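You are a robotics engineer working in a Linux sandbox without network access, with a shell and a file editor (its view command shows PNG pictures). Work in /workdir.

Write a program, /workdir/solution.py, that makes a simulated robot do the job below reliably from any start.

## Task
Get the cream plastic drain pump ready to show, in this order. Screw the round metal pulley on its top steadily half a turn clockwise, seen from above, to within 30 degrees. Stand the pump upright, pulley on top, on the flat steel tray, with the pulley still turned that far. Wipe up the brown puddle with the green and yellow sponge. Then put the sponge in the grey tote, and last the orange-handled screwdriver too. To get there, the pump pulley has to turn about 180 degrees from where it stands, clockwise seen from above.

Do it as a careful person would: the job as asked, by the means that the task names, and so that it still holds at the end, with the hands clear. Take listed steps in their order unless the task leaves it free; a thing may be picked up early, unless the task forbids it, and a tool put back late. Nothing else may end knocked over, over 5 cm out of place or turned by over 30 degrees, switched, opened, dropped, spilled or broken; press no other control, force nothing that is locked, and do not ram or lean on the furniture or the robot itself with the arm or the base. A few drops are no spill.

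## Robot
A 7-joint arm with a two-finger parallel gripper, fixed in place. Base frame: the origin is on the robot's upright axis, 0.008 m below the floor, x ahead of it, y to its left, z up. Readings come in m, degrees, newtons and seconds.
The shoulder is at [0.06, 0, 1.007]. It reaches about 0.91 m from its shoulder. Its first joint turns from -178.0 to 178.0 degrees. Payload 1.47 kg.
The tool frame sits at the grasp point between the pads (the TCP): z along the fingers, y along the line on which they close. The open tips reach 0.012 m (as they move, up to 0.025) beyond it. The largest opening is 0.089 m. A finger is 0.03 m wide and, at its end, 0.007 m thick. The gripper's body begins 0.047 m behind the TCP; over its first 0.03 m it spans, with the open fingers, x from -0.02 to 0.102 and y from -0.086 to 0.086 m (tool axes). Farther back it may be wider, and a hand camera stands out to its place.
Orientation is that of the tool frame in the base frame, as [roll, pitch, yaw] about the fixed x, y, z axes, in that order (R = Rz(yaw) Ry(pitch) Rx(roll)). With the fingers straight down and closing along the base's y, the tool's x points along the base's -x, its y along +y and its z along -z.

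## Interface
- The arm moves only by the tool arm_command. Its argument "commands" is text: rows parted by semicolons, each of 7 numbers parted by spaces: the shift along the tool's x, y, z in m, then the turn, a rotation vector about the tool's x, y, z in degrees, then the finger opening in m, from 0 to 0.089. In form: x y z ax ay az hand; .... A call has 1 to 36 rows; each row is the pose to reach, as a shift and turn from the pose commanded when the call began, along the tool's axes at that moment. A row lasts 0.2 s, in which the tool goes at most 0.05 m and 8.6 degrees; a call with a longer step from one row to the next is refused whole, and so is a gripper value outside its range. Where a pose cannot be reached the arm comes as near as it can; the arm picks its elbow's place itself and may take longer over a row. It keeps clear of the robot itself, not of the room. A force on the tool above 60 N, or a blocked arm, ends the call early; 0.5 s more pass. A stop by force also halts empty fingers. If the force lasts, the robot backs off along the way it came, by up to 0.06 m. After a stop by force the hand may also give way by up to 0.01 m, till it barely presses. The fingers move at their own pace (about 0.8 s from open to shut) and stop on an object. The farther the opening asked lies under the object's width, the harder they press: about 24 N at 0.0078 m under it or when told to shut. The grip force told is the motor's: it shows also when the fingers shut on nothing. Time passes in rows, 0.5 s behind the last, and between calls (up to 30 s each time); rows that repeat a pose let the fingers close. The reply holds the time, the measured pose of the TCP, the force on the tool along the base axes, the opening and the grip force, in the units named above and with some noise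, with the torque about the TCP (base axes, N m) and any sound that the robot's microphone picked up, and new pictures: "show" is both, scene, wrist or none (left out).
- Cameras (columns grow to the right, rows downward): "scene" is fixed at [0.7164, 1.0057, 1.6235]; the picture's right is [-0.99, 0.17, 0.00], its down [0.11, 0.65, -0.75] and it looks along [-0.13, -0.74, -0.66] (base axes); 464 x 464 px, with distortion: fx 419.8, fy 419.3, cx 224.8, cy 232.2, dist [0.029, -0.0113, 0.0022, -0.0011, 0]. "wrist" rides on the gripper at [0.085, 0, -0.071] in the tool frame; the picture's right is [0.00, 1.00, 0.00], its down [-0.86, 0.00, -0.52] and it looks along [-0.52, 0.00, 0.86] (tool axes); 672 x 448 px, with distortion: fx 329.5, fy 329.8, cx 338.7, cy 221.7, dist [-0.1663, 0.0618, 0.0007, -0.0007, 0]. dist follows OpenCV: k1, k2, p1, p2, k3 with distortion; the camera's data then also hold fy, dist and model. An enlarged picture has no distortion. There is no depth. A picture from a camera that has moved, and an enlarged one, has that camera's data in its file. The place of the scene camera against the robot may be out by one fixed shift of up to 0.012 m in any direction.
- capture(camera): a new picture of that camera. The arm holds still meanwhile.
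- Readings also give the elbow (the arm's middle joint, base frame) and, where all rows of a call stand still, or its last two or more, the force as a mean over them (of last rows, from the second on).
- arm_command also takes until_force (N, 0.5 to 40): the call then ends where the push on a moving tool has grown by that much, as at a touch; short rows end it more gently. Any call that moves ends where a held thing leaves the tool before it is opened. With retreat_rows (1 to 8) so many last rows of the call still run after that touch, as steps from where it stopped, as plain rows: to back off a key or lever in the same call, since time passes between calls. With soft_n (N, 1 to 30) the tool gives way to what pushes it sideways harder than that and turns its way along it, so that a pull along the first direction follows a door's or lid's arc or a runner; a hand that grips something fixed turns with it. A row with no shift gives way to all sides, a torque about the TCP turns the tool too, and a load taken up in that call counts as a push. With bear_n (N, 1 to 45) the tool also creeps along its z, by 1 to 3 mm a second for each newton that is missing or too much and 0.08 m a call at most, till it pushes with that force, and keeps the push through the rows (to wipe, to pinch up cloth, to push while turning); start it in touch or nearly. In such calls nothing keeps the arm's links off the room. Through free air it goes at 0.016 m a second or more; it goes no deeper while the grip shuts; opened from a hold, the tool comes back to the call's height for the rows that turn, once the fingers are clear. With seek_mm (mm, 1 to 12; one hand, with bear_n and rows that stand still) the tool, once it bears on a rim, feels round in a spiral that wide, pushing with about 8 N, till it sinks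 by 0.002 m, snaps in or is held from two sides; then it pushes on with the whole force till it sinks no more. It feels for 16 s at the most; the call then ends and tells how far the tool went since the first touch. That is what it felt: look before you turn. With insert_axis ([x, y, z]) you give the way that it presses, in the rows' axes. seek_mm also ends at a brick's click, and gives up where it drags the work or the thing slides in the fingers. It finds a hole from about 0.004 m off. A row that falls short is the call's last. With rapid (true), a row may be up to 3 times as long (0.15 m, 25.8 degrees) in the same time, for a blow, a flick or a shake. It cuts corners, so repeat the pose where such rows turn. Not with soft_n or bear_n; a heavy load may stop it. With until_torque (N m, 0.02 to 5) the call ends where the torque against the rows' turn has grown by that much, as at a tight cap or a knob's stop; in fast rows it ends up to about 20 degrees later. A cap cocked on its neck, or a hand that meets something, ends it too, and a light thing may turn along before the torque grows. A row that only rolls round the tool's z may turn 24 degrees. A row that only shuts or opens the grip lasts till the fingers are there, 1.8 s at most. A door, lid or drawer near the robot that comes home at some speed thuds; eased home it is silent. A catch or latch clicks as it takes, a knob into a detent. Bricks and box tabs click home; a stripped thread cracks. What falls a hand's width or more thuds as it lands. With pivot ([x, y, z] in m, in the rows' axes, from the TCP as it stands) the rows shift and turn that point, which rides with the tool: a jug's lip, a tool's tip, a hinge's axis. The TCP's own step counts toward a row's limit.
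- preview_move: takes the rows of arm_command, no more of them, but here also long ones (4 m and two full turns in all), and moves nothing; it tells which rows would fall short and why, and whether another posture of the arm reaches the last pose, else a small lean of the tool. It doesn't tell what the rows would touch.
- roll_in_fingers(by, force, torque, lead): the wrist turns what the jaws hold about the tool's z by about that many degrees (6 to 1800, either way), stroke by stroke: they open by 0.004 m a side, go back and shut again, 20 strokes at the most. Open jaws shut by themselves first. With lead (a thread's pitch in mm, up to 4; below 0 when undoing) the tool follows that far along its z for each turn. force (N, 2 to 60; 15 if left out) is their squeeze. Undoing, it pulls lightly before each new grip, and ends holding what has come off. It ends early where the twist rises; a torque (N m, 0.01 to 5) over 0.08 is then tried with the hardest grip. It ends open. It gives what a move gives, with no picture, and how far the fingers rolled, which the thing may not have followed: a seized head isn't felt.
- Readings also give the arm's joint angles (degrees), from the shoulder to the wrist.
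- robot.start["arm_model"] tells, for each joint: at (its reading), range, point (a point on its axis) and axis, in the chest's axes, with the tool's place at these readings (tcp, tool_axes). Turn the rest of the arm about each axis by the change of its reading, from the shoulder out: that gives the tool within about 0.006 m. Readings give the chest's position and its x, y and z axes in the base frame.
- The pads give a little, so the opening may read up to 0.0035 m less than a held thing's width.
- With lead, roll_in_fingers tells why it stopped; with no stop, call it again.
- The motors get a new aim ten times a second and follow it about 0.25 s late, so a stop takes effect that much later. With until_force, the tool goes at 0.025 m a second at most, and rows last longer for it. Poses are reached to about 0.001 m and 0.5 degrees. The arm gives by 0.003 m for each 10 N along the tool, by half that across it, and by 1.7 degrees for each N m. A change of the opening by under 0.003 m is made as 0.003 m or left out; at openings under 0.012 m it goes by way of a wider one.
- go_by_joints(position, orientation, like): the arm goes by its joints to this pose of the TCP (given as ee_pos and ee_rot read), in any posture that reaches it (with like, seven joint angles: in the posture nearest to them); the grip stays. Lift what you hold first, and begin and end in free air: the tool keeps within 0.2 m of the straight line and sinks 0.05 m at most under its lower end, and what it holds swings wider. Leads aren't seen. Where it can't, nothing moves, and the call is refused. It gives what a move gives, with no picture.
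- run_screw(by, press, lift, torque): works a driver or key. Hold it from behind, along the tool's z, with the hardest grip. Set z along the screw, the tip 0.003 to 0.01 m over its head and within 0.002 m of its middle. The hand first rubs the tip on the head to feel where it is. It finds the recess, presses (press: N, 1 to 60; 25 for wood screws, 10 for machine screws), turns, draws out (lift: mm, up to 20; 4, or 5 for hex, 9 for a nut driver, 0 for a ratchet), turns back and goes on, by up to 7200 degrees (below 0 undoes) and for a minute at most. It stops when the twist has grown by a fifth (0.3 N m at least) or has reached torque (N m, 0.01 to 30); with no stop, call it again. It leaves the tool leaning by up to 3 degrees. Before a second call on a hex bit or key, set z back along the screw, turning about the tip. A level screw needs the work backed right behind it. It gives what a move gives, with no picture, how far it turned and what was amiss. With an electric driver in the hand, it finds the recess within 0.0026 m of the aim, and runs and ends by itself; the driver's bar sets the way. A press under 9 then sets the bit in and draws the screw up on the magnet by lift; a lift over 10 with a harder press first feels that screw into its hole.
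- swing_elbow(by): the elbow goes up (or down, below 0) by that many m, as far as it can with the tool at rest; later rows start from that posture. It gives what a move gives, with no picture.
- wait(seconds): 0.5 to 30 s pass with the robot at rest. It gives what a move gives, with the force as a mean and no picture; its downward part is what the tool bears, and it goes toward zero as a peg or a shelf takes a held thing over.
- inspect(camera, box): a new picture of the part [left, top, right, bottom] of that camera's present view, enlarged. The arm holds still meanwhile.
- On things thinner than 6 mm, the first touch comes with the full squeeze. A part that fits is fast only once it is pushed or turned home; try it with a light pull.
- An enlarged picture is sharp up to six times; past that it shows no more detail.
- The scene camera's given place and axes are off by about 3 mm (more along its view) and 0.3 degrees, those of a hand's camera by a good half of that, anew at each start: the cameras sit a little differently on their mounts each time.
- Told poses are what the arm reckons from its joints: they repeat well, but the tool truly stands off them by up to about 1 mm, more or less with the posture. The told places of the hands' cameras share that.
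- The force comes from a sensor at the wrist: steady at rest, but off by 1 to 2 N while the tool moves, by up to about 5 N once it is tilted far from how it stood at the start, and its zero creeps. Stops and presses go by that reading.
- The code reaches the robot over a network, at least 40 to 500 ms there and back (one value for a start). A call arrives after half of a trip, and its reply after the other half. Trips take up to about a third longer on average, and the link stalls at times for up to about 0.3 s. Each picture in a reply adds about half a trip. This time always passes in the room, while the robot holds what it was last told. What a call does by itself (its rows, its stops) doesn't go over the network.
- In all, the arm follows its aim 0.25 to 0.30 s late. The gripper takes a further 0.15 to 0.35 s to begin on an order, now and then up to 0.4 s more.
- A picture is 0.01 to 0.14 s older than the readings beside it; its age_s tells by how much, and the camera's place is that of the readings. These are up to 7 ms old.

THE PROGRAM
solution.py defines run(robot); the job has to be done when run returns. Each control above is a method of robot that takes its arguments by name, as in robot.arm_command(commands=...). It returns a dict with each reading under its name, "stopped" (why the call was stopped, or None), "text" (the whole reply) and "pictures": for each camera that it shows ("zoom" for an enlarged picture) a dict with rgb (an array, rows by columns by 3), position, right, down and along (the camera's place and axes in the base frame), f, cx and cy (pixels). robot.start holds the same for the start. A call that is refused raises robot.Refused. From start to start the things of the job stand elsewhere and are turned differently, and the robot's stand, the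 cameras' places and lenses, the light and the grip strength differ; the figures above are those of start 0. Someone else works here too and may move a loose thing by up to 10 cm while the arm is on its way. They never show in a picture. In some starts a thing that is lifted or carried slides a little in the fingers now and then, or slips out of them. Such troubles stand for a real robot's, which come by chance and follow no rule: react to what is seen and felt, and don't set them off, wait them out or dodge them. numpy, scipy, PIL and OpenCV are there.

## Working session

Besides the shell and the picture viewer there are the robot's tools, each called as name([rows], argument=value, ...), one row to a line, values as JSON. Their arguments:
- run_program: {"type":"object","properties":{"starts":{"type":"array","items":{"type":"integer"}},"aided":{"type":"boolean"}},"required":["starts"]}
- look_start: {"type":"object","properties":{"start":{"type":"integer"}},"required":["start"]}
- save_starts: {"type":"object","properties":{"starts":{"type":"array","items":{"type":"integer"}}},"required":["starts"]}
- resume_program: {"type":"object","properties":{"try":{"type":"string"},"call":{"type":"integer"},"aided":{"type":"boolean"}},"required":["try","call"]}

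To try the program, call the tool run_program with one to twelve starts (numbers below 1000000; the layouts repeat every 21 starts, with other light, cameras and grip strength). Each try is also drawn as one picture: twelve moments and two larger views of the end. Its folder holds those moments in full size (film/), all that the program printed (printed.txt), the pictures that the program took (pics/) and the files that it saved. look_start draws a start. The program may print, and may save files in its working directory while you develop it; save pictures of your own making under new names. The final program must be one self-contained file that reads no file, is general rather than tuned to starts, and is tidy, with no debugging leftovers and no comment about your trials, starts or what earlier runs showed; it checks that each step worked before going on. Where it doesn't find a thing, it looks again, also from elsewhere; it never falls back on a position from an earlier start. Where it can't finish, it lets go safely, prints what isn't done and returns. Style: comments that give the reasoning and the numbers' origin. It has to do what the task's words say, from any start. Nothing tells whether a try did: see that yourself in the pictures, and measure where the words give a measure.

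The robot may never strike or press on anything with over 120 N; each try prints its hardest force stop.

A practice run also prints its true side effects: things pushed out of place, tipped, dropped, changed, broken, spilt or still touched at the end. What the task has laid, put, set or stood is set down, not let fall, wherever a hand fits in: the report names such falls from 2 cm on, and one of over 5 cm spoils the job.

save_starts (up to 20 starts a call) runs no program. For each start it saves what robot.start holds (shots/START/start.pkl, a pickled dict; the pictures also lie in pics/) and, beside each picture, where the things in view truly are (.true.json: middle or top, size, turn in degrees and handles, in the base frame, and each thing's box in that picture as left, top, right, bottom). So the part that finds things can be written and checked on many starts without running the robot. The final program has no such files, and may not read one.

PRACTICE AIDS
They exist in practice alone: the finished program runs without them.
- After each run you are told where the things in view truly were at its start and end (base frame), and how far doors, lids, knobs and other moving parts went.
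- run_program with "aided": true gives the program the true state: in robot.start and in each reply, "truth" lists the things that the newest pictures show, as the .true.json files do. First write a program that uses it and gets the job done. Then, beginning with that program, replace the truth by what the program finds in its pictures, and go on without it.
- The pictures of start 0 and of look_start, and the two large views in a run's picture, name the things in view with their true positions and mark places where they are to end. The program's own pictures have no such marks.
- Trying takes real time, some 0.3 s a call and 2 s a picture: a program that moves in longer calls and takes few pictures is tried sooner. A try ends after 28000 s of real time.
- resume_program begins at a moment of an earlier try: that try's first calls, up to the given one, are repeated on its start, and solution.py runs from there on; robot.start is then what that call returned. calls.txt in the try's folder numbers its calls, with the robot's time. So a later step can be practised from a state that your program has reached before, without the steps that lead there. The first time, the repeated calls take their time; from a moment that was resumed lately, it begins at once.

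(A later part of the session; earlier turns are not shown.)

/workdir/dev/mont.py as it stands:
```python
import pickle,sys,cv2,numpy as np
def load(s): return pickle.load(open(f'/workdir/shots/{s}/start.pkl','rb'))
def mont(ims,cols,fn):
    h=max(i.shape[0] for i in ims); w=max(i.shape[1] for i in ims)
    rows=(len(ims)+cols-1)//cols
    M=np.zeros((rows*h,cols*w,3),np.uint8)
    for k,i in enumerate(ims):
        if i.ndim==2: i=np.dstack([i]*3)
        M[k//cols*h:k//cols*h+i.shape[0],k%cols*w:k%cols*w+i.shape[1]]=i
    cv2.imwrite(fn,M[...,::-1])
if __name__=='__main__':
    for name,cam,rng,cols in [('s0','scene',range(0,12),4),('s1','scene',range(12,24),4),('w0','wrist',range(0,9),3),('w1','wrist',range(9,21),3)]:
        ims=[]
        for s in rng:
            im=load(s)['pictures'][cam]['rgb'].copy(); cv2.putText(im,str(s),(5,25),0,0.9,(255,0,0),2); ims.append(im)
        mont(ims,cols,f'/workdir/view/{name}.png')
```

View /workdir/view/a.png

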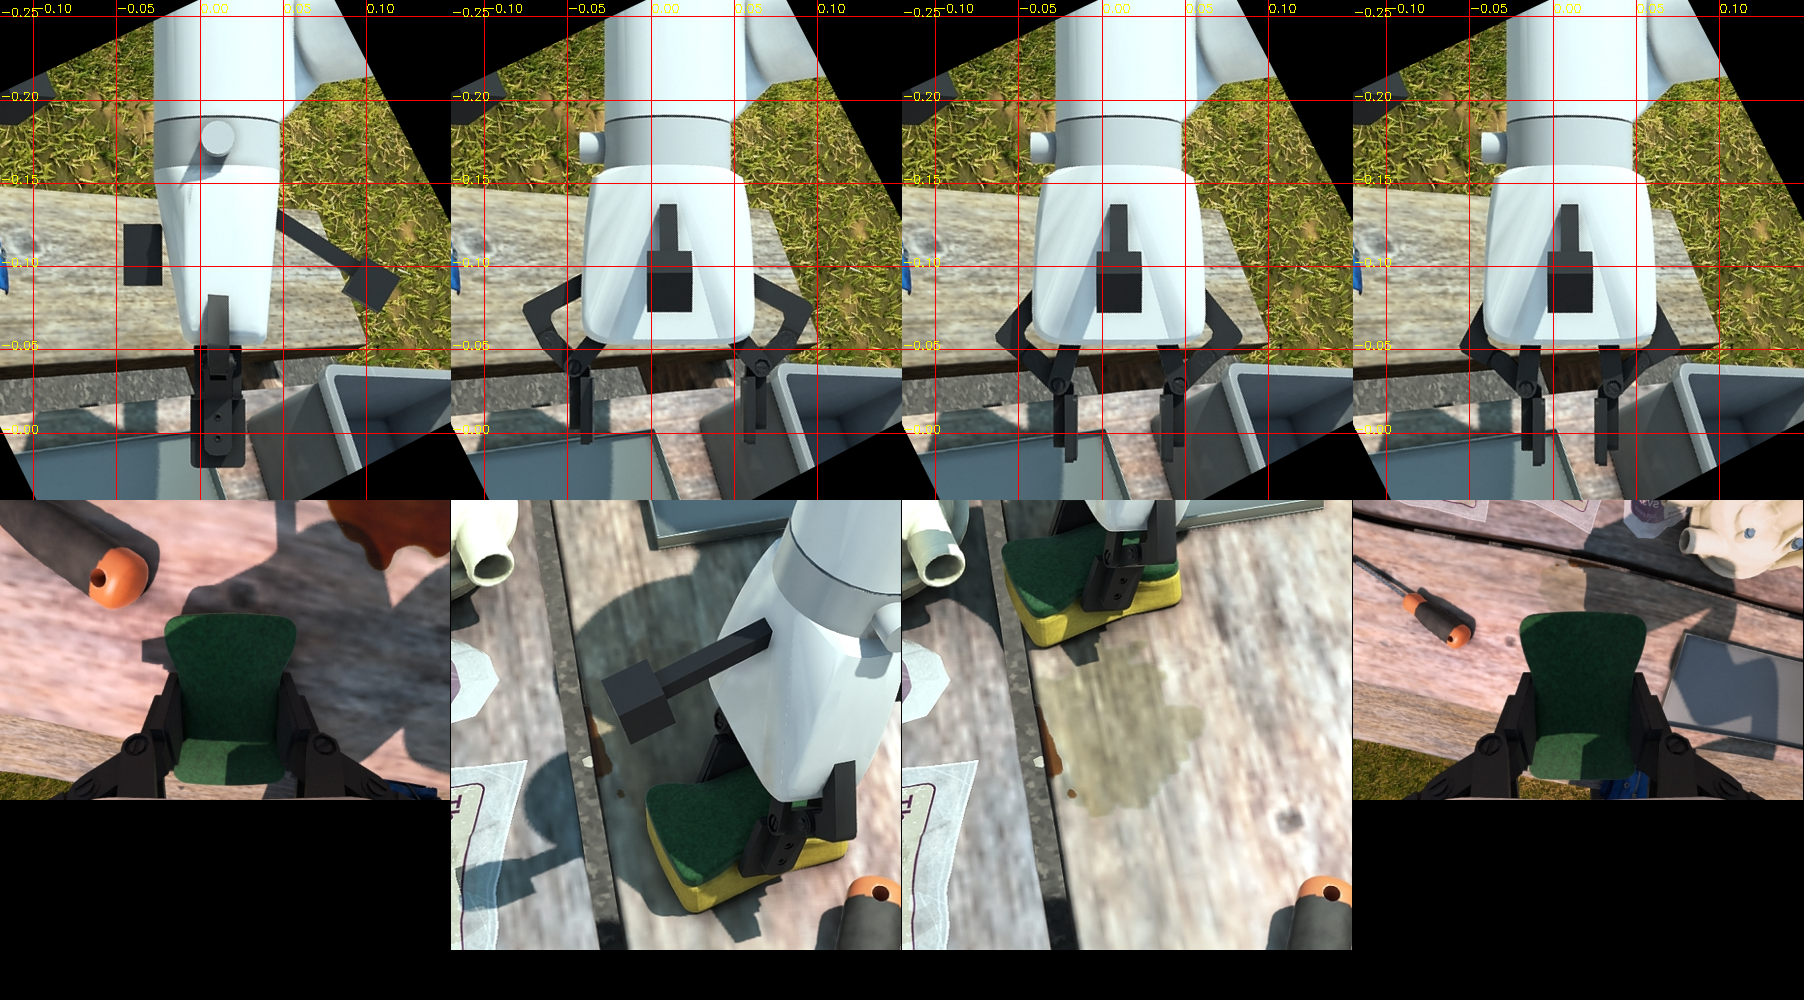

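```bash
cd /workdir; cat > dev/p1_arm.py <<'E'
import cv2
import numpy as np
from scipy import ndimage, optimize
from scipy.spatial.transform import Rotation

# ---------------------------------------------------------------- the robot
SHOULDER = np.array([0.06, 0.0, 1.007])
UP = np.array([0.0, 0.0, 1.0])
OPEN = 0.089
WRIST_BACK = 0.2468
WRIST_ASIDE = 0.076
FULL_STRETCH = 0.6488
EASY_STRETCH = FULL_STRETCH - 0.009
FINGERS_DOWN = np.diag([1.0, -1.0, -1.0])


def spin(degrees):
    return Rotation.from_euler("z", degrees, degrees=True).as_matrix()


def heading(degrees):
    return np.array([np.cos(np.radians(degrees)), np.sin(np.radians(degrees))])


def angle_of(vector):
    return float(np.degrees(np.arctan2(vector[1], vector[0])))


def wrap(degrees, period=360.0):
    return (degrees + period / 2) % period - period / 2


def bearing(point):
    return angle_of(point[:2] - SHOULDER[:2])


def radius(point):
    return float(np.linalg.norm(point[:2] - SHOULDER[:2]))


def at(xy, z):
    return np.array([xy[0], xy[1], z])


def polar(degrees, distance, z):
    return at(SHOULDER[:2] + distance * heading(degrees), z)


def hand(yaw, lean=0.0, bank=0.0):
    return Rotation.from_euler("ZXY", [yaw, bank, -lean], degrees=True).as_matrix() @ FINGERS_DOWN


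def stretch(position, axes):
    arm = position - WRIST_BACK * axes[:, 2] - SHOULDER
    along = arm @ axes[:, 2]
    across = np.sqrt(np.sum(arm * arm, axis=-1) - along ** 2)
    return np.hypot(along, across - WRIST_ASIDE)


def to_arc(position, axes):
    turn = bearing(position)
    local = spin(-turn) @ axes
    swing = Rotation.align_vectors([local[:, 2]], [-UP])[0]
    roll = angle_of(swing.inv().apply(local[:, 0]))
    return np.array([turn, radius(position), position[2], *swing.as_rotvec()[:2], roll])


def from_arc(arc):
    swing = Rotation.from_rotvec([arc[3], arc[4], 0.0]).as_matrix()
    return polar(*arc[:3]), spin(arc[0]) @ swing @ spin(arc[5]) @ FINGERS_DOWN


def turn_between(a, b):
    return float(np.degrees(Rotation.from_matrix(a.T @ b).magnitude()))


class Arm:
    def __init__(self, robot):
        self.robot = robot
        self.read(robot.start)
        self.position, self.axes = self.measured
        self.opening = OPEN

    def read(self, reply):
        self.reply = reply
        self.measured = (np.array(reply["ee_pos"]),
                         Rotation.from_euler("xyz", reply["ee_rot"], degrees=True).as_matrix())
        self.width = reply["width"]
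        self.force = np.array(reply["contact_force"])

    def follow(self, poses, **options):
        for first in range(0, len(poses), 36):
            part = poses[first:first + 36]
            rows = [[*self.axes.T @ (position - self.position),
                     *Rotation.from_matrix(self.axes.T @ axes).as_rotvec(degrees=True), self.opening]
                    for position, axes in part]
            text = "; ".join(" ".join(f"{value:.5f}" for value in row) for row in rows)
            self.read(self.robot.arm_command(commands=text, **options))
            stopped = self.reply["stopped"]
            if stopped:
                self.settle_on([(self.position, self.axes)] + part)
            else:
                self.position, self.axes = part[-1]
            r = self.reply  #DBG
            print('   t=%.1f' % r['clock'], np.round(self.measured[0], 4), 'err', np.round(1000 * (self.measured[0] - self.position), 1), round(turn_between(self.axes, self.measured[1]), 1), 'F', r['contact_force'], 'T', r['wrist_torque'], 'w', r['width'], r['finger_force'], np.round(r['joint angles']).astype(int).tolist(), stopped or '', [(k, r[k]) for k in r if k not in self.robot.start and 'allow' not in k] or '')  #DBG
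            if stopped:
                return stopped
        return None

    def settle_on(self, poses):
        position, axes = self.measured
        best = None
        for (p0, a0), (p1, a1) in zip(poses, poses[1:]):
            turn = Rotation.from_matrix(a0.T @ a1).as_rotvec()
            for share in np.linspace(0, 1, 41):
                p, a = p0 + share * (p1 - p0), a0 @ Rotation.from_rotvec(share * turn).as_matrix()
                miss = np.hypot(np.linalg.norm(p - position), 0.002 * turn_between(a, axes))
                if best is None or miss < best[0]:
                    best = miss, p, a
        self.position, self.axes = best[1:] if best[0] < 0.004 else self.measured

    def line(self, position, axes=None, step=0.02, **options):
        axes = self.axes if axes is None else axes
        turn = Rotation.from_matrix(self.axes.T @ axes).as_rotvec()
        count = int(max(np.linalg.norm(position - self.position) / step, turn_between(self.axes, axes) / 7)) + 1
        return self.follow([(self.position + share * (position - self.position),
                             self.axes @ Rotation.from_rotvec(share * turn).as_matrix())
                            for share in np.arange(1, count + 1) / count], **options)

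    def arc(self, position, axes, step=0.04, **options):
        begin, end = to_arc(self.position, self.axes), to_arc(position, axes)
        change = end - begin
        length = np.linalg.norm([np.radians(change[0]) * max(begin[1], end[1]), change[1], change[2]])
        turn = abs(change[0]) + np.degrees(np.hypot(change[3], change[4])) + abs(change[5])
        count = int(max(length / step, turn / 8)) + 1
        return self.follow([from_arc(begin + change * k / count) for k in range(1, count + 1)], **options)

    def fingers(self, opening):
        self.opening = opening
        return self.follow([(self.position, self.axes)])

    def unfold(self, position, axes):
        self.read(self.robot.go_by_joints(
            position=position.tolist(),
            orientation=Rotation.from_matrix(axes).as_euler("xyz", degrees=True).tolist(),
            like=[bearing(position), 0, 0, 100, 0, 60, 0]))
        self.position, self.axes = position, axes
        print('   joints', np.round(1000 * (self.measured[0] - self.position), 1), self.reply['joint angles'], self.reply['stopped'])  #DBG

    def weigh(self):
        self.read(self.robot.wait(seconds=0.5))
        return self.force[2]
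E
cat > dev/dbg.py <<'E'
import pickle
SHOTS=[]
def tr(r):
    T={}
    for t in r.get('truth') or []: T.setdefault(t['name'],{}).update(t)
    return T
def shot(a,tag,cam='wrist',box=None):
    if box: box=[int(v) for v in np.clip(box,0,[672,448]*2 if cam=='wrist' else 464)]
    r=a.robot.inspect(camera=cam,box=box) if box else a.robot.capture(camera=cam)
    pic=list(r['pictures'].values())[0]
    SHOTS.append(dict(pic=pic,tag=tag,p=a.measured[0],R=a.measured[1],w=a.width,truth=tr(r)))
    return pic
def save(): pickle.dump(SHOTS,open('shots.pkl','wb'))
E
cat dev/p1_arm.py dev/dbg.py > solution.py; cat >> solution.py <<'E'
def run(robot):
    a=Arm(robot)
    T=tr(robot.start)
    c=np.array(T['pump pulley']['centre']); az=bearing(c); tab=T['drain pump']['foot_top_z'][0]
    a.unfold(polar(az,.55,1.2),hand(az,31))
    q=np.array(T['steel tray inside']['top']); yaw=T['steel tray inside']['yaw']
    a.opening=0.02
    a.arc(q+UP*.06,hand(az))
    for i in range(2):
        a.line(q+UP*.01,step=.003,until_force=3); a.weigh(); print('touch',a.measured[0][2]-tab,a.force)
        a.line(q+UP*.04)
    a.line(q+UP*.2)
    g=c+[0,0,.016]; tilt=50; a.opening=.08
    a.arc(g+UP*.06,hand(az,tilt))
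    a.line(g)
    a.fingers(.03)
    a.line(g+UP*.025,step=.01)
    for off in (0,3,5,7,9,12,-3,-5,-7,-9,-12):
        p=at(q[:2]+heading(yaw)*off/1000,g[2])
        a.line(p+UP*.025,step=.015); t0=tr(a.reply)
        a.line(p-UP*.006,step=.003,until_force=3)
        a.weigh()
        t=tr(a.reply); print('OFF',off,round((np.array(t0['pump pulley']['pivot'])-q)[:2]@heading(yaw),4),round(a.measured[0][2]-g[2],4),a.force,a.reply['wrist_torque'],t['pump pulley']['pivot'],t['pump pulley']['axis'],t['pump pulley']['now'],t['steel tray inside']['top'])
        a.line(p+UP*.025,step=.015)
E
```

```text
(no output)
```

run_program(starts=[0], aided=true)

```text
start 0: the program ran to its end; ended at 101 s after 57 calls; force stops 0; side effects: pump pulley is still touched; sponge was laid on the spill, not wiped over it; picture: runs/007_start0/film.png
truly, at the start (base frame, m): pump pulley middle [0.834, 0.139, 0.892], turned to 0.0 degrees (shut 0.0, open 360.0); drain pump middle [0.845, 0.154, 0.823], turned 93.0 degrees; steel tray inside top [0.618, 0.031, 0.77], turned -177.0 degrees; sponge middle [0.545, 0.387, 0.784]; sale box top [0.758, -0.312, 0.772], turned -172.0 degrees; cross screwdriver middle [0.627, 0.547, 0.783], turned 70.0 degrees
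truly, at the end (base frame, m): pump pulley middle [0.63, 0.033, 0.913], turned to 1.4 degrees (shut 0.0, open 360.0); drain pump middle [0.642, 0.048, 0.844], turned 91.0 degrees; sponge middle [0.545, 0.387, 0.784]; cross screwdriver middle [0.627, 0.547, 0.783], turned 70.0 degrees; steel tray middle [0.616, 0.03, 0.773], turned -177.0 degrees; shaft sleeve bag middle [0.877, 0.249, 0.779], turned 93.0 degrees; sale box middle [0.758, -0.312, 0.828], turned -172.0 degrees; fifty cent coin slide middle [1.019, 0.009, 0.799], turned 92.0 degrees; seventy-five cent coin slide middle [1.012, 0.113, 0.799], turned 94.0 degrees
truly, parts that move: pump pulley turns from 0 (shut) to 360 (open) degrees: 0 at the start, 0 to 1.4 on the way, 1.4 at the end; fifty cent push bar slides from 0 (shut) to 58 (open) mm: -0 at the start, -0 to -0 on the way, -0 at the end; seventy-five cent push bar slides from 0 (shut) to 58 (open) mm: -0 at the start, -0 to -0 on the way, -0 at the end
0585 24.0 [-31, 9, 27, 141, -24, -20, 11]  
   t=86.4 [0.6241 0.0312 0.914 ] err [-0.9 -0.2  0. ] 0.2 F [0.1, -0.2, -3.3] T [-0.02, 0.04, 0.03] w 0.0585 23.7 [-25, 12, 23, 142, -18, -23, 5] stopped in row 9: the force on the tool changed by as much as was asked; the commanded pose now lies on the row's line, as far along as the tool got [('stopped in row 9', "the force on the tool changed by as much as was asked; the commanded pose now lies on the row's line, as far along as the tool got")]
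OFF -7 -0.0071 0.006 [ 0.   0.  -4.1] [0.01, 0.03, 0.01] [0.624, 0.033, 0.77] [0.0, -0.01, 1.0] 1.2 [0.613, 0.03, 0.77]
   t=88.8 [0.6252 0.0311 0.9331] err [ 0.2 -0.3  0.1] 0.2 F [0.4, -0.2, -4.0] T [0.05, 0.11, 0.05] w 0.0585 23.9 [-31, 9, 27, 141, -25, -20, 11]  
   t=89.8 [0.6266 0.0317 0.9333] err [-0.4  0.2  0.3] 0.2 F [0.2, -0.1, -4.3] T [0.04, 0.06, 0.02] w 0.0585 23.3 [-31, 9, 27, 141, -24, -19, 11]  
   t=92.4 [0.6268 0.0315 0.914 ] err [-0.2  0.   0. ] 0.1 F [0.7, -0.3, -3.2] T [-0.01, 0.09, 0.05] w 0.0585 23.5 [-25, 12, 23, 142, -18, -22, 4] stopped in row 9: the force on the tool changed by as much as was asked; the commanded pose now lies on the row's line, as far along as the tool got [('stopped in row 9', "the force on the tool changed by as much as was asked; the commanded pose now lies on the row's line, as far along as the tool got")]
OFF -9 -0.0081 0.0061 [ 0.6 -0.2 -3.6] [0.02, 0.11, 0.04] [0.627, 0.034, 0.77] [0.0, -0.01, 1.0] 1.3 [0.613, 0.03, 0.77]
   t=94.9 [0.6269 0.0317 0.9333] err [-0.1  0.2  0.3] 0.2 F [0.5, -0.1, -4.1] T [0.01, 0.08, 0.01] w 0.0585 23.9 [-30, 9, 27, 141, -24, -19, 11]  
   t=95.9 [0.6298 0.0318 0.9331] err [-0.2  0.2  0.1] 0.2 F [0.4, -0.3, -4.3] T [0.03, 0.08, 0.03] w 0.0585 24.0 [-30, 10, 27, 140, -24, -19, 10]  
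   t=98.4 [0.63   0.0311 0.914 ] err [ 0.  -0.5  0. ] 0.1 F [0.5, -0.2, -3.6] T [-0.02, 0.06, 0.02] w 0.0585 23.9 [-24, 13, 22, 141, -18, -22, 4] stopped in row 9: the force on the tool changed by as much as was asked; the commanded pose now lies on the row's line, as far along as the tool got [('stopped in row 9', "the force on the tool changed by as much as was asked; the commanded pose now lies on the row's line, as far along as the tool got")]
OFF -12 -0.0121 0.0061 [ 0.3  0.  -4.1] [0.02, 0.06, 0.02] [0.63, 0.033, 0.77] [0.0, -0.01, 1.0] 1.4 [0.616, 0.03, 0.77]
   t=100.9 [0.6299 0.0318 0.933 ] err [-0.1  0.2  0. ] 0.2 F [0.6, -0.2, -4.3] T [0.05, 0.08, 0.05] w 0.0585 23.9 [-30, 10, 26, 140, -24, -19, 10]
```

```bash
cd /workdir; grep -E "OFF|touch" runs/007_start0/printed.txt; cut -c1-150 runs/007_start0/printed.txt | head -17; sed -i "s/stopped or '', \[(k, r\[k\]) for k in r if k not in self.robot.start and 'allow' not in k\]/(stopped or '')[:75], [(k, r[k]) for k in r if k not in self.robot.start and 'allow' not in k and 'stopped' not in k]/" dev/p1_arm.py
```

```text
touch 0.027000000000000024 [ 0.1 -0.1  0. ]
touch 0.026799999999999935 [-0.3 -0.2  0.5]
OFF 0 -0.0011 0.0022 [ 0.6  0.  -4.2] [0.01, 0.06, 0.02] [0.618, 0.033, 0.77] [0.0, -0.01, 1.0] 0.1 [0.618, 0.031, 0.77]
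OFF 3 0.0019 0.0064 [ 0.6  0.1 -4.1] [0.02, 0.08, 0.01] [0.616, 0.033, 0.77] [-0.01, -0.01, 1.0] 0.3 [0.618, 0.031, 0.77]
OFF 5 0.0039 0.0064 [ 1.   0.2 -4.3] [0.0, 0.09, 0.01] [0.614, 0.033, 0.77] [0.0, -0.01, 1.0] 0.5 [0.618, 0.031, 0.77]
OFF 7 0.0069 0.0062 [ 0.4  0.1 -4.5] [0.01, 0.04, 0.0] [0.611, 0.033, 0.77] [0.0, -0.01, 1.0] 0.7 [0.618, 0.031, 0.77]
OFF 9 0.0079 0.0064 [ 0.5  0.  -4. ] [0.01, 0.06, 0.04] [0.61, 0.032, 0.77] [0.0, -0.01, 1.0] 0.8 [0.616, 0.031, 0.77]
OFF 12 0.0119 0.0061 [ 0.5  0.  -4.3] [0.02, 0.08, 0.02] [0.606, 0.032, 0.77] [0.0, -0.01, 1.0] 0.9 [0.613, 0.03, 0.77]
OFF -3 -0.0031 0.0062 [ 0.3  0.2 -4.3] [0.0, 0.04, 0.0] [0.621, 0.033, 0.77] [0.0, -0.01, 1.0] 0.9 [0.613, 0.03, 0.77]
OFF -5 -0.0052 0.0062 [ 0.6 -0.2 -4.6] [0.05, 0.05, 0.05] [0.623, 0.033, 0.77] [0.0, -0.01, 1.0] 1.0 [0.613, 0.03, 0.77]
OFF -7 -0.0071 0.006 [ 0.   0.  -4.1] [0.01, 0.03, 0.01] [0.624, 0.033, 0.77] [0.0, -0.01, 1.0] 1.2 [0.613, 0.03, 0.77]
OFF -9 -0.0081 0.0061 [ 0.6 -0.2 -3.6] [0.02, 0.11, 0.04] [0.627, 0.034, 0.77] [0.0, -0.01, 1.0] 1.3 [0.613, 0.03, 0.77]
OFF -12 -0.0121 0.0061 [ 0.3  0.  -4.1] [0.02, 0.06, 0.02] [0.63, 0.033, 0.77] [0.0, -0.01, 1.0] 1.4 [0.616, 0.03, 0.77]
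   joints [ 0.3  0.5 -0.2] [8.7, -7.6, 1.5, 99.3, 0.1, 57.2, -0.1] None
   t=6.5 [0.6178 0.0314 0.8299] err [-0.2  0.4 -0.1] 0.2 F [0.1, 0.1, 0.2] T [-0.01, 0.01, 0.01] w 0.0195 0.0 [4, 26, -1, 106, 0, 48, -7]  
   t=10.2 [0.6187 0.0313 0.7949] err [ 0.7  0.3 -0. ] 0.3 F [-0.3, -0.2, 1.2] T [0.04, 0.0, 0.0] w 0.0195 0.0 [4, 30, -1, 107, 1, 43, -7] stopped in r
touch 0.027000000000000024 [ 0.1 -0.1  0. ]
   t=12.6 [0.6177 0.0313 0.8098] err [-0.3  0.3 -0.2] 0.2 F [0.0, -0.1, 0.1] T [0.03, 0.0, 0.0] w 0.0195 0.0 [4, 28, -1, 106, 1, 46, -8]  
   t=14.9 [0.618  0.0314 0.7948] err [0.  0.4 0. ] 0.2 F [-0.2, -0.1, 0.6] T [0.02, -0.07, 0.0] w 0.0195 0.1 [4, 30, -1, 106, 1, 44, -8] stopped in ro
touch 0.026799999999999935 [-0.3 -0.2  0.5]
   t=17.2 [0.6174 0.0313 0.8095] err [-0.6  0.3 -0.5] 0.2 F [0.3, -0.2, 0.2] T [0.03, 0.04, 0.0] w 0.0195 0.0 [4, 28, -1, 106, 1, 46, -8]  
   t=19.6 [0.6183 0.031  0.9699] err [ 0.3  0.  -0.1] 0.2 F [-0.3, 0.0, 0.2] T [0.0, -0.03, 0.0] w 0.0195 0.1 [4, 17, -1, 94, 0, 68, -7]  
   t=22.9 [0.8338 0.1381 0.9682] err [-0.2 -0.9  0.2] 0.2 F [0.6, -0.1, 0.3] T [0.07, 0.11, 0.04] w 0.0805 0.0 [10, 39, 0, 87, 0, 5, 1]  
   t=25.1 [0.8337 0.1393 0.9076] err [-0.3  0.3 -0.4] 0.3 F [0.4, 0.0, 0.3] T [0.06, 0.09, 0.01] w 0.0805 0.0 [11, 44, -1, 88, 0, -2, 1]  
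   t=27.3 [0.8336 0.1395 0.908 ] err [-0.4  0.5  0. ] 0.2 F [1.1, 0.0, 0.2] T [0.17, -0.2, -0.02] w 0.0587 23.6 [11, 44, -1, 88, -1, -2, 1]  [('mean f
   t=29.4 [0.8339 0.139  0.9335] err [-0.1  0.   0.5] 0.3 F [0.5, 0.2, -4.4] T [0.0, 0.05, -0.01] w 0.0587 24.0 [11, 42, -1, 88, -1, 1, 1]  
   t=34.4 [0.6184 0.0305 0.9328] err [ 0.4 -0.5 -0.2] 0.3 F [0.5, -0.5, -5.0] T [0.06, 0.02, 0.05] w 0.0587 24.1 [-33, 8, 29, 142, -24, -20, 11]  
   t=37.3 [0.6177 0.0313 0.9101] err [-0.3  0.3 -0. ] 0.2 F [0.4, -0.2, -3.4] T [-0.03, 0.04, 0.01] w 0.0587 23.7 [-26, 12, 24, 144, -16, -24, 3] stop
OFF 0 -0.0011 0.0022 [ 0.6  0.  -4.2] [0.01, 0.06, 0.02] [0.618, 0.033, 0.77] [0.0, -0.01, 1.0] 0.1 [0.618, 0.031, 0.77]
   t=39.8 [0.6183 0.0307 0.9337] err [ 0.3 -0.3  0.7] 0.2 F [0.1, 0.2, -4.5] T [0.01, 0.01, -0.02] w 0.0587 24.1 [-33, 8, 29, 142, -25, -20, 12]  
```

```bash
cd /workdir; cat dev/p1_arm.py dev/dbg.py | grep -v '#DBG' > solution.py; cat >> solution.py <<'E'
def hover(a,P,z,back=.06,lean=35):
    az=bearing(P); r=radius(P)-back
    while stretch(polar(az,r,z),hand(az,lean))>.63:
        r-=.005; lean+=1
    a.arc(polar(az,r,z),hand(az,lean))
def run(robot):
    a=Arm(robot)
    T=tr(robot.start)
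    a.unfold(polar(bearing(a.position),.49,1.26),hand(bearing(a.position),35))
    for az in range(-90,91,30):
        a.arc(polar(az,.49,1.26),hand(az,35)); shot(a,'fan'); T.update(SHOTS[-1]['truth'])
    tab=T['drain pump']['foot_top_z'][0]
    G=lambda n:np.array(T[n].get('centre',T[n].get('top')))
    for tag,n,h in (('driver','cross screwdriver',.2),('sponge','sponge',.2),('pulley','pump pulley',.25),('tray','steel tray inside',.25),('tote','sale box',.42)):
        hover(a,G(n),tab+h,.12 if tag=='tote' else .06); shot(a,tag)
        if tag=='sponge':
            c=G('pump pulley'); hover(a,c+spin(T['drain pump']['yaw'])@[.17,.15,0],tab+.22); shot(a,'puddle')
    save()
E
```

```text
(no output)
```

run_program(starts=[0,1,2,3,4,5,6,7,8,9,10,11], aided=true)

```text
start 0: the program ran to its end; ended at 43 s after 27 calls; force stops 0; side effects: sponge was laid on the spill, not wiped over it; picture: runs/008_start0/film.png
truly, at the start (base frame, m): pump pulley middle [0.834, 0.139, 0.892], turned to 0.0 degrees (shut 0.0, open 360.0); drain pump middle [0.845, 0.154, 0.823], turned 93.0 degrees; steel tray inside top [0.618, 0.031, 0.77], turned -177.0 degrees; sponge middle [0.545, 0.387, 0.784]; sale box top [0.758, -0.312, 0.772], turned -172.0 degrees; cross screwdriver middle [0.627, 0.547, 0.783], turned 70.0 degrees
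truly, at the end (base frame, m): pump pulley middle [0.834, 0.139, 0.892], turned to 0.0 degrees (shut 0.0, open 360.0); drain pump middle [0.845, 0.154, 0.823], turned 93.0 degrees; steel tray inside top [0.618, 0.031, 0.77], turned -177.0 degrees; sponge middle [0.545, 0.387, 0.784]; sale box top [0.758, -0.312, 0.772], turned -172.0 degrees; cross screwdriver middle [0.627, 0.547, 0.783], turned 70.0 degrees; sale box middle [0.758, -0.312, 0.828], turned -172.0 degrees
truly, parts that move: pump pulley turns from 0 (shut) to 360 (open) degrees: 0 at the start, 0 to 0 on the way, 0 at the end; seventy-five cent push bar slides from 0 (shut) to 58 (open) mm: -0 at the start, -0 to -0 on the way, -0 at the end; fifty cent push bar slides from 0 (shut) to 58 (open) mm: -0 at the start, -0 to -0 on the way, -0 at the end

start 1: the program ran to its end; ended at 46 s after 27 calls; force stops 0; side effects: sponge was laid on the spill, not wiped over it; picture: runs/008_start1/film.png
truly, at the start (base frame, m): pump pulley middle [0.853, 0.153, 0.879], turned to 0.0 degrees (shut 0.0, open 360.0); drain pump middle [0.864, 0.168, 0.809], turned 94.0 degrees; steel tray inside top [0.664, 0.046, 0.756], turned 1.0 degrees; sponge middle [0.552, 0.294, 0.771]; sale box top [0.77, -0.322, 0.758], turned -20.0 degrees; cross screwdriver middle [0.561, 0.593, 0.77], turned 73.0 degrees
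truly, at the end (base frame, m): pump pulley middle [0.853, 0.153, 0.879], turned to 0.0 degrees (shut 0.0, open 360.0); drain pump middle [0.864, 0.168, 0.809], turned 94.0 degrees; steel tray inside top [0.664, 0.046, 0.756], turned 1.0 degrees; sponge middle [0.552, 0.294, 0.771]; sale box top [0.77, -0.322, 0.758], turned -20.0 degrees; cross screwdriver middle [0.561, 0.593, 0.77], turned 73.0 degrees; sale box middle [0.77, -0.322, 0.814], turned -20.0 degrees
truly, parts that move: pump pulley turns from 0 (shut) to 360 (open) degrees: 0 at the start, 0 to 0 on the way, 0 at the end; seventy-five cent push bar slides from 0 (shut) to 58 (open) mm: -0 at the start, -0 to -0 on the way, -0 at the end; fifty cent push bar slides from 0 (shut) to 58 (open) mm: -0 at the start, -0 to -0 on the way, -0 at the end

start 2: the program ran to its end; ended at 42 s after 27 calls; force stops 0; side effects: sponge was laid on the spill, not wiped over it; picture: runs/008_start2/film.png
truly, at the start (base frame, m): pump pulley middle [0.89, 0.069, 0.876], turned to 0.0 degrees (shut 0.0, open 360.0); drain pump middle [0.903, 0.081, 0.806], turned 83.0 degrees; steel tray inside top [0.647, -0.072, 0.753], turned 10.0 degrees; sponge middle [0.656, 0.232, 0.768]; sale box top [0.7, -0.496, 0.755], turned 86.0 degrees; cross screwdriver middle [0.666, 0.401, 0.767], turned 91.0 degrees
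truly, at the end (base frame, m): pump pulley middle [0.89, 0.069, 0.876], turned to 0.0 degrees (shut 0.0, open 360.0); drain pump middle [0.903, 0.081, 0.806], turned 83.0 degrees; steel tray inside top [0.647, -0.072, 0.753], turned 10.0 degrees; sponge middle [0.656, 0.232, 0.768]; sale box top [0.7, -0.496, 0.755], turned 86.0 degrees; cross screwdriver middle [0.666, 0.401, 0.767], turned 91.0 degrees; sale box middle [0.7, -0.496, 0.811], turned 86.0 degrees
truly, parts that move: pump pulley turns from 0 (shut) to 360 (open) degrees: 0 at the start, 0 to 0 on the way, 0 at the end; seventy-five cent push bar slides from 0 (shut) to 58 (open) mm: -0 at the start, -0 to -0 on the way, -0 at the end; fifty cent push bar slides from 0 (shut) to 58 (open) mm: -0 at the start, -0 to -0 on the way, -0 at the end

start 3: the program ran to its end; ended at 48 s after 27 calls; force stops 0; side effects: sponge was laid on the spill, not wiped over it; picture: runs/008_start3/film.png
truly, at the start (base frame, m): pump pulley middle [0.765, -0.45, 0.881], turned to 0.0 degrees (shut 0.0, open 360.0); drain pump middle [0.784, -0.447, 0.811], turned 50.0 degrees; steel tray inside top [0.57, -0.33, 0.758], turned -17.0 degrees; sponge middle [0.721, -0.123, 0.773]; sale box top [0.286, -0.7, 0.76], turned 60.0 degrees; cross screwdriver middle [0.871, -0.017, 0.772], turned -4.0 degrees
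truly, at the end (base frame, m): pump pulley middle [0.765, -0.45, 0.881], turned to 0.0 degrees (shut 0.0, open 360.0); drain pump middle [0.784, -0.447, 0.811], turned 50.0 degrees; steel tray inside top [0.57, -0.33, 0.758], turned -17.0 degrees; sponge middle [0.721, -0.123, 0.773]; sale box top [0.286, -0.7, 0.76], turned 60.0 degrees; cross screwdriver middle [0.871, -0.017, 0.772], turned -4.0 degrees; sale box middle [0.286, -0.7, 0.816], turned 60.0 degrees
truly, parts that move: pump pulley turns from 0 (shut) to 360 (open) degrees: 0 at the start, 0 to 0 on the way, 0 at the end; seventy-five cent push bar slides from 0 (shut) to 58 (open) mm: -0 at the start, -0 to -0 on the way, -0 at the end; fifty cent push bar slides from 0 (shut) to 58 (open) mm: -0 at the start, -0 to -0 on the way, -0 at the end

start 4: the program ran to its end; ended at 36 s after 27 calls; force stops 0; side effects: sponge was laid on the spill, not wiped over it; picture: runs/008_start4/film.png
truly, at the start (base frame, m): pump pulley middle [0.599, 0.63, 0.883], turned to 0.0 degrees (shut 0.0, open 360.0); drain pump middle [0.599, 0.649, 0.813], turned 130.0 degrees; steel tray inside top [0.47, 0.423, 0.76], turned 34.0 degrees; sponge middle [0.29, 0.581, 0.775]; sale box top [0.84, 0.29, 0.762], turned -140.0 degrees; cross screwdriver middle [0.132, 0.791, 0.774], turned -99.0 degrees
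truly, at the end (base frame, m): pump pulley middle [0.599, 0.63, 0.883], turned to 0.0 degrees (shut 0.0, open 360.0); drain pump middle [0.599, 0.649, 0.813], turned 130.0 degrees; steel tray inside top [0.47, 0.423, 0.76], turned 34.0 degrees; sponge middle [0.29, 0.581, 0.775]; sale box top [0.84, 0.29, 0.762], turned -140.0 degrees; cross screwdriver middle [0.132, 0.791, 0.774], turned -99.0 degrees; sale box middle [0.84, 0.29, 0.818], turned -140.0 degrees
truly, parts that move: pump pulley turns from 0 (shut) to 360 (open) degrees: 0 at the start, 0 to 0 on the way, 0 at the end; seventy-five cent push bar slides from 0 (shut) to 58 (open) mm: -0 at the start, -0 to -0 on the way, -0 at the end; fifty cent push bar slides from 0 (shut) to 58 (open) mm: -0 at the start, -0 to -0 on the way, -0 at the end

start 5: the program ran to its end; ended at 49 s after 27 calls; force stops 0; side effects: sponge was laid on the spill, not wiped over it; picture: runs/008_start5/film.png
truly, at the start (base frame, m): pump pulley middle [0.877, -0.011, 0.891], turned to 0.0 degrees (shut 0.0, open 360.0); drain pump middle [0.891, 0.002, 0.821], turned 86.0 degrees; steel tray inside top [0.698, -0.069, 0.768], turned 171.0 degrees; sponge middle [0.611, 0.158, 0.782]; sale box top [0.69, -0.455, 0.77], turned 153.0 degrees; cross screwdriver middle [0.632, 0.352, 0.781], turned -118.0 degrees
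truly, at the end (base frame, m): pump pulley middle [0.877, -0.011, 0.891], turned to 0.0 degrees (shut 0.0, open 360.0); drain pump middle [0.891, 0.002, 0.821], turned 86.0 degrees; steel tray inside top [0.698, -0.069, 0.768], turned 171.0 degrees; sponge middle [0.611, 0.158, 0.782]; sale box top [0.69, -0.455, 0.77], turned 153.0 degrees; cross screwdriver middle [0.632, 0.352, 0.781], turned -118.0 degrees; sale box middle [0.69, -0.455, 0.826], turned 153.0 degrees
truly, parts that move: pump pulley turns from 0 (shut) to 360 (open) degrees: 0 at the start, 0 to 0 on the way, 0 at the end; seventy-five cent push bar slides from 0 (shut) to 58 (open) mm: -0 at the start, -0 to -0 on the way, -0 at the end; fifty cent push bar slides from 0 (shut) to 58 (open) mm: -0 at the start, -0 to -0 on the way, -0 at the end

start 6: the program ran to its end; ended at 45 s after 27 calls; force stops 0; side effects: sponge was laid on the spill, not wiped over it; picture: runs/008_start6/film.png
truly, at the start (base frame, m): pump pulley middle [0.862, 0.144, 0.876], turned to 0.0 degrees (shut 0.0, open 360.0); drain pump middle [0.873, 0.16, 0.807], turned 94.0 degrees; steel tray inside top [0.603, 0.021, 0.754], turned 7.0 degrees; sponge middle [0.601, 0.261, 0.768]; sale box top [0.843, -0.386, 0.756], turned -179.0 degrees; cross screwdriver middle [0.659, 0.533, 0.767], turned -32.0 degrees
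truly, at the end (base frame, m): pump pulley middle [0.862, 0.144, 0.876], turned to 0.0 degrees (shut 0.0, open 360.0); drain pump middle [0.873, 0.16, 0.807], turned 94.0 degrees; steel tray inside top [0.603, 0.021, 0.754], turned 7.0 degrees; sponge middle [0.601, 0.261, 0.768]; sale box top [0.843, -0.386, 0.756], turned -179.0 degrees; cross screwdriver middle [0.659, 0.533, 0.767], turned -32.0 degrees; sale box middle [0.843, -0.386, 0.812], turned -179.0 degrees
truly, parts that move: pump pulley turns from 0 (shut) to 360 (open) degrees: 0 at the start, 0 to 0 on the way, 0 at the end; seventy-five cent push bar slides from 0 (shut) to 58 (open) mm: -0 at the start, -0 to -0 on the way, -0 at the end; fifty cent push bar slides from 0 (shut) to 58 (open) mm: -0 at the start, -0 to -0 on the way, -0 at the end

start 7: the program ran to its end; ended at 42 s after 27 calls; force stops 0; side effects: sponge was laid on the spill, not wiped over it; picture: runs/008_start7/film.png
truly, at the start (base frame, m): pump pulley middle [0.549, 0.637, 0.878], turned to 0.0 degrees (shut 0.0, open 360.0); drain pump middle [0.548, 0.656, 0.809], turned 133.0 degrees; steel tray inside top [0.469, 0.457, 0.756], turned 37.0 degrees; sponge middle [0.255, 0.573, 0.77]; sale box top [0.836, 0.262, 0.758], turned 47.0 degrees; cross screwdriver middle [0.128, 0.806, 0.769], turned 27.0 degrees; steel tray middle [0.469, 0.457, 0.759], turned 37.0 degrees
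truly, at the end (base frame, m): pump pulley middle [0.549, 0.637, 0.878], turned to 0.0 degrees (shut 0.0, open 360.0); drain pump middle [0.548, 0.656, 0.809], turned 133.0 degrees; steel tray inside top [0.469, 0.457, 0.756], turned 37.0 degrees; sponge middle [0.255, 0.573, 0.77]; sale box top [0.836, 0.262, 0.758], turned 47.0 degrees; cross screwdriver middle [0.128, 0.806, 0.769], turned 27.0 degrees; sale box middle [0.836, 0.262, 0.814], turned 47.0 degrees
truly, parts that move: pump pulley turns from 0 (shut) to 360 (open) degrees: 0 at the start, 0 to 0 on the way, 0 at the end; seventy-five cent push bar slides from 0 (shut) to 58 (open) mm: -0 at the start, -0 to -0 on the way, -0 at the end; fifty cent push bar slides from 0 (shut) to 58 (open) mm: -0 at the start, -0 to -0 on the way, -0 at the end

start 8: the program ran to its end; ended at 38 s after 28 calls; force stops 0; side effects: sponge was laid on the spill, not wiped over it; picture: runs/008_start8/film.png
truly, at the start (base frame, m): pump pulley middle [0.652, 0.578, 0.887], turned to 0.0 degrees (shut 0.0, open 360.0); drain pump middle [0.653, 0.597, 0.818], turned 129.0 degrees; steel tray inside top [0.539, 0.364, 0.765], turned -141.0 degrees; sponge middle [0.354, 0.572, 0.779]; sale box top [0.834, 0.051, 0.767], turned -36.0 degrees; cross screwdriver middle [0.261, 0.705, 0.778], turned 12.0 degrees
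truly, at the end (base frame, m): pump pulley middle [0.652, 0.578, 0.887], turned to 0.0 degrees (shut 0.0, open 360.0); drain pump middle [0.653, 0.597, 0.818], turned 129.0 degrees; steel tray inside top [0.539, 0.364, 0.765], turned -141.0 degrees; sponge middle [0.354, 0.572, 0.779]; sale box top [0.834, 0.051, 0.767], turned -36.0 degrees; cross screwdriver middle [0.261, 0.705, 0.778], turned 12.0 degrees; sale box middle [0.834, 0.051, 0.823], turned -36.0 degrees
truly, parts that move: pump pulley turns from 0 (shut) to 360 (open) degrees: 0 at the start, 0 to 0 on the way, 0 at the end; seventy-five cent push bar slides from 0 (shut) to 58 (open) mm: -0 at the start, -0 to -0 on the way, -0 at the end; fifty cent push bar slides from 0 (shut) to 58 (open) mm: -0 at the start, -0 to -0 on the way, -0 at the end

start 9: the program ran to its end; ended at 52 s after 27 calls; force stops 0; side effects: sponge was laid on the spill, not wiped over it; picture: runs/008_start9/film.png
truly, at the start (base frame, m): pump pulley middle [0.843, 0.012, 0.882], turned to 0.0 degrees (shut 0.0, open 360.0); drain pump middle [0.856, 0.025, 0.813], turned 85.0 degrees; steel tray inside top [0.614, -0.066, 0.76], turned 175.0 degrees; sponge middle [0.606, 0.183, 0.774]; sale box top [0.739, -0.435, 0.762], turned -13.0 degrees; cross screwdriver middle [0.627, 0.389, 0.773], turned -174.0 degrees
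truly, at the end (base frame, m): pump pulley middle [0.843, 0.012, 0.882], turned to 0.0 degrees (shut 0.0, open 360.0); drain pump middle [0.856, 0.025, 0.813], turned 85.0 degrees; steel tray inside top [0.614, -0.066, 0.76], turned 175.0 degrees; sponge middle [0.606, 0.183, 0.774]; sale box top [0.739, -0.435, 0.762], turned -13.0 degrees; cross screwdriver middle [0.627, 0.389, 0.773], turned -174.0 degrees; sale box middle [0.739, -0.435, 0.818], turned -13.0 degrees
truly, parts that move: pump pulley turns from 0 (shut) to 360 (open) degrees: 0 at the start, 0 to 0 on the way, 0 at the end; seventy-five cent push bar slides from 0 (shut) to 58 (open) mm: -0 at the start, -0 to -0 on the way, -0 at the end; fifty cent push bar slides from 0 (shut) to 58 (open) mm: -0 at the start, -0 to -0 on the way, -0 at the end

start 10: the program ran to its end; ended at 37 s after 27 calls; force stops 0; side effects: sponge was laid on the spill, not wiped over it; picture: runs/008_start10/film.png
truly, at the start (base frame, m): pump pulley middle [0.857, 0.05, 0.878], turned to 0.0 degrees (shut 0.0, open 360.0); drain pump middle [0.869, 0.064, 0.808], turned 88.0 degrees; steel tray inside top [0.632, -0.039, 0.755], turned 178.0 degrees; sponge middle [0.573, 0.198, 0.77]; sale box top [0.713, -0.442, 0.757], turned -93.0 degrees; cross screwdriver middle [0.65, 0.469, 0.769], turned 130.0 degrees
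truly, at the end (base frame, m): pump pulley middle [0.857, 0.05, 0.878], turned to 0.0 degrees (shut 0.0, open 360.0); drain pump middle [0.869, 0.064, 0.808], turned 88.0 degrees; steel tray inside top [0.632, -0.039, 0.755], turned 178.0 degrees; sponge middle [0.573, 0.198, 0.77]; sale box top [0.713, -0.442, 0.757], turned -93.0 degrees; cross screwdriver middle [0.65, 0.469, 0.769], turned 130.0 degrees; sale box middle [0.713, -0.442, 0.813], turned -93.0 degrees
truly, parts that move: pump pulley turns from 0 (shut) to 360 (open) degrees: 0 at the start, 0 to 0 on the way, 0 at the end; seventy-five cent push bar slides from 0 (shut) to 58 (open) mm: -0 at the start, -0 to -0 on the way, -0 at the end; fifty cent push bar slides from 0 (shut) to 58 (open) mm: -0 at the start, -0 to -0 on the way, -0 at the end

start 11: the program ran to its end; ended at 36 s after 27 calls; force stops 0; side effects: sponge was laid on the spill, not wiped over it; picture: runs/008_start11/film.png
truly, at the start (base frame, m): pump pulley middle [0.678, -0.538, 0.881], turned to 0.0 degrees (shut 0.0, open 360.0); drain pump middle [0.696, -0.535, 0.811], turned 48.0 degrees; steel tray inside top [0.449, -0.461, 0.758], turned 138.0 degrees; sponge middle [0.702, -0.167, 0.773]; sale box top [0.376, -0.826, 0.76], turned 138.0 degrees; cross screwdriver middle [0.764, -0.093, 0.772], turned -28.0 degrees
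truly, at the end (base frame, m): pump pulley middle [0.678, -0.538, 0.881], turned to 0.0 degrees (shut 0.0, open 360.0); drain pump middle [0.696, -0.535, 0.811], turned 48.0 degrees; steel tray inside top [0.449, -0.461, 0.758], turned 138.0 degrees; sponge middle [0.702, -0.167, 0.773]; sale box top [0.376, -0.826, 0.76], turned 138.0 degrees; cross screwdriver middle [0.764, -0.093, 0.772], turned -28.0 degrees; sale box middle [0.376, -0.826, 0.816], turned 138.0 degrees
truly, parts that move: pump pulley turns from 0 (shut) to 360 (open) degrees: 0 at the start, 0 to 0 on the way, 0 at the end; seventy-five cent push bar slides from 0 (shut) to 58 (open) mm: -0 at the start, -0 to -0 on the way, -0 at the end; fifty cent push bar slides from 0 (shut) to 58 (open) mm: -0 at the start, -0 to -0 on the way, -0 at the end
```

```bash
cd /workdir; mkdir -p data; for i in $(seq 0 11); do cp runs/008_start$i/shots.pkl data/$i.pkl; done
cat > dev/p2_cam.py <<'E'


# ---------------------------------------------------------------- cameras
FINGER_OUTLINE = np.array([[0, 448], [0, 425], [80, 378], [125, 362], [178, 266], [218, 264], [238, 318],
                           [222, 380], [200, 430], [337, 430], [337, 448]])


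def project(picture, points):
    offset = points - picture["position"]
    depth = np.maximum(offset @ picture["along"], 1e-3)
    x, y = offset @ picture["right"] / depth, offset @ picture["down"] / depth
    k1, k2, p1, p2, k3 = picture.get("dist", np.zeros(5))
    r2 = x * x + y * y
    gain = 1 + r2 * (k1 + r2 * (k2 + r2 * k3))
    x, y = (x * gain + 2 * p1 * x * y + p2 * (r2 + 2 * x * x),
            y * gain + p1 * (r2 + 2 * y * y) + 2 * p2 * x * y)
    return picture["cx"] + picture["f"] * x, picture["cy"] + picture.get("fy", picture["f"]) * y


def clear_of_fingers(shape):
    mask = np.ones(shape[:2], np.uint8)
    cv2.fillPoly(mask, [FINGER_OUTLINE], 0)
    cv2.fillPoly(mask, [[677, 0] + FINGER_OUTLINE * [-1, 1]], 0)
    return mask


class Plan:
    def __init__(self, picture, centre, half, z, cell):
        count = int(round(half / cell))
        steps = np.arange(-count, count + 1) * cell
        self.xy = np.stack(np.meshgrid(centre[0] + steps, centre[1] + steps), axis=-1)
        self.cell = cell
        maps = [m.astype(np.float32) for m in project(picture, np.dstack([self.xy, np.full(self.xy.shape[:2], z)]))]
        self.rgb = cv2.remap(picture["rgb"], *maps, cv2.INTER_LINEAR, borderMode=cv2.BORDER_REPLICATE)
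        self.seen = cv2.remap(picture["clear"], *maps, cv2.INTER_NEAREST) > 0

    def sample(self, layer, points):
        index = (points - self.xy[0, 0]) / self.cell
        return ndimage.map_coordinates(layer, [index[..., 1], index[..., 0]], order=1, output=np.float32)
E
cat > dev/d.py <<'E'
import sys,pickle,glob,time; sys.path.insert(0,'/workdir/dev')
from mont import mont
for f in sorted(glob.glob('/workdir/dev/p[0-9]*.py')): exec(compile(open(f).read(),f,'exec'))
np.set_printoptions(precision=3,suppress=True,linewidth=200)
def data(s):
    S=pickle.load(open(f'/workdir/data/{s}.pkl','rb')); T={}
    for x in S:
        x['pic']['clear']=clear_of_fingers(x['pic']['rgb'].shape)
        for k,v in x['truth'].items(): T.setdefault(k,{}).update(v)
    return S,T,T['drain pump']['foot_top_z'][0]
ALL=sorted(int(f.split('/')[-1][:-4]) for f in glob.glob('/workdir/data/*.pkl'))
E
python3 - <<'E'
exec(open('dev/d.py').read())
ims=[]
for s in ALL:
    S,T,tab=data(s); az=bearing(np.array(T['pump pulley']['centre']))
    x=min([x for x in S if x['tag']=='fan'],key=lambda x:abs(bearing(x['p'])-az))
    im=x['pic']['rgb'].copy(); cs,_=cv2.findContours(x['pic']['clear'],0,1); cv2.drawContours(im,cs,-1,(255,0,0),1); ims.append(im)
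mont(ims,3,'view/a.png')
E
```

```text
(no output)
```

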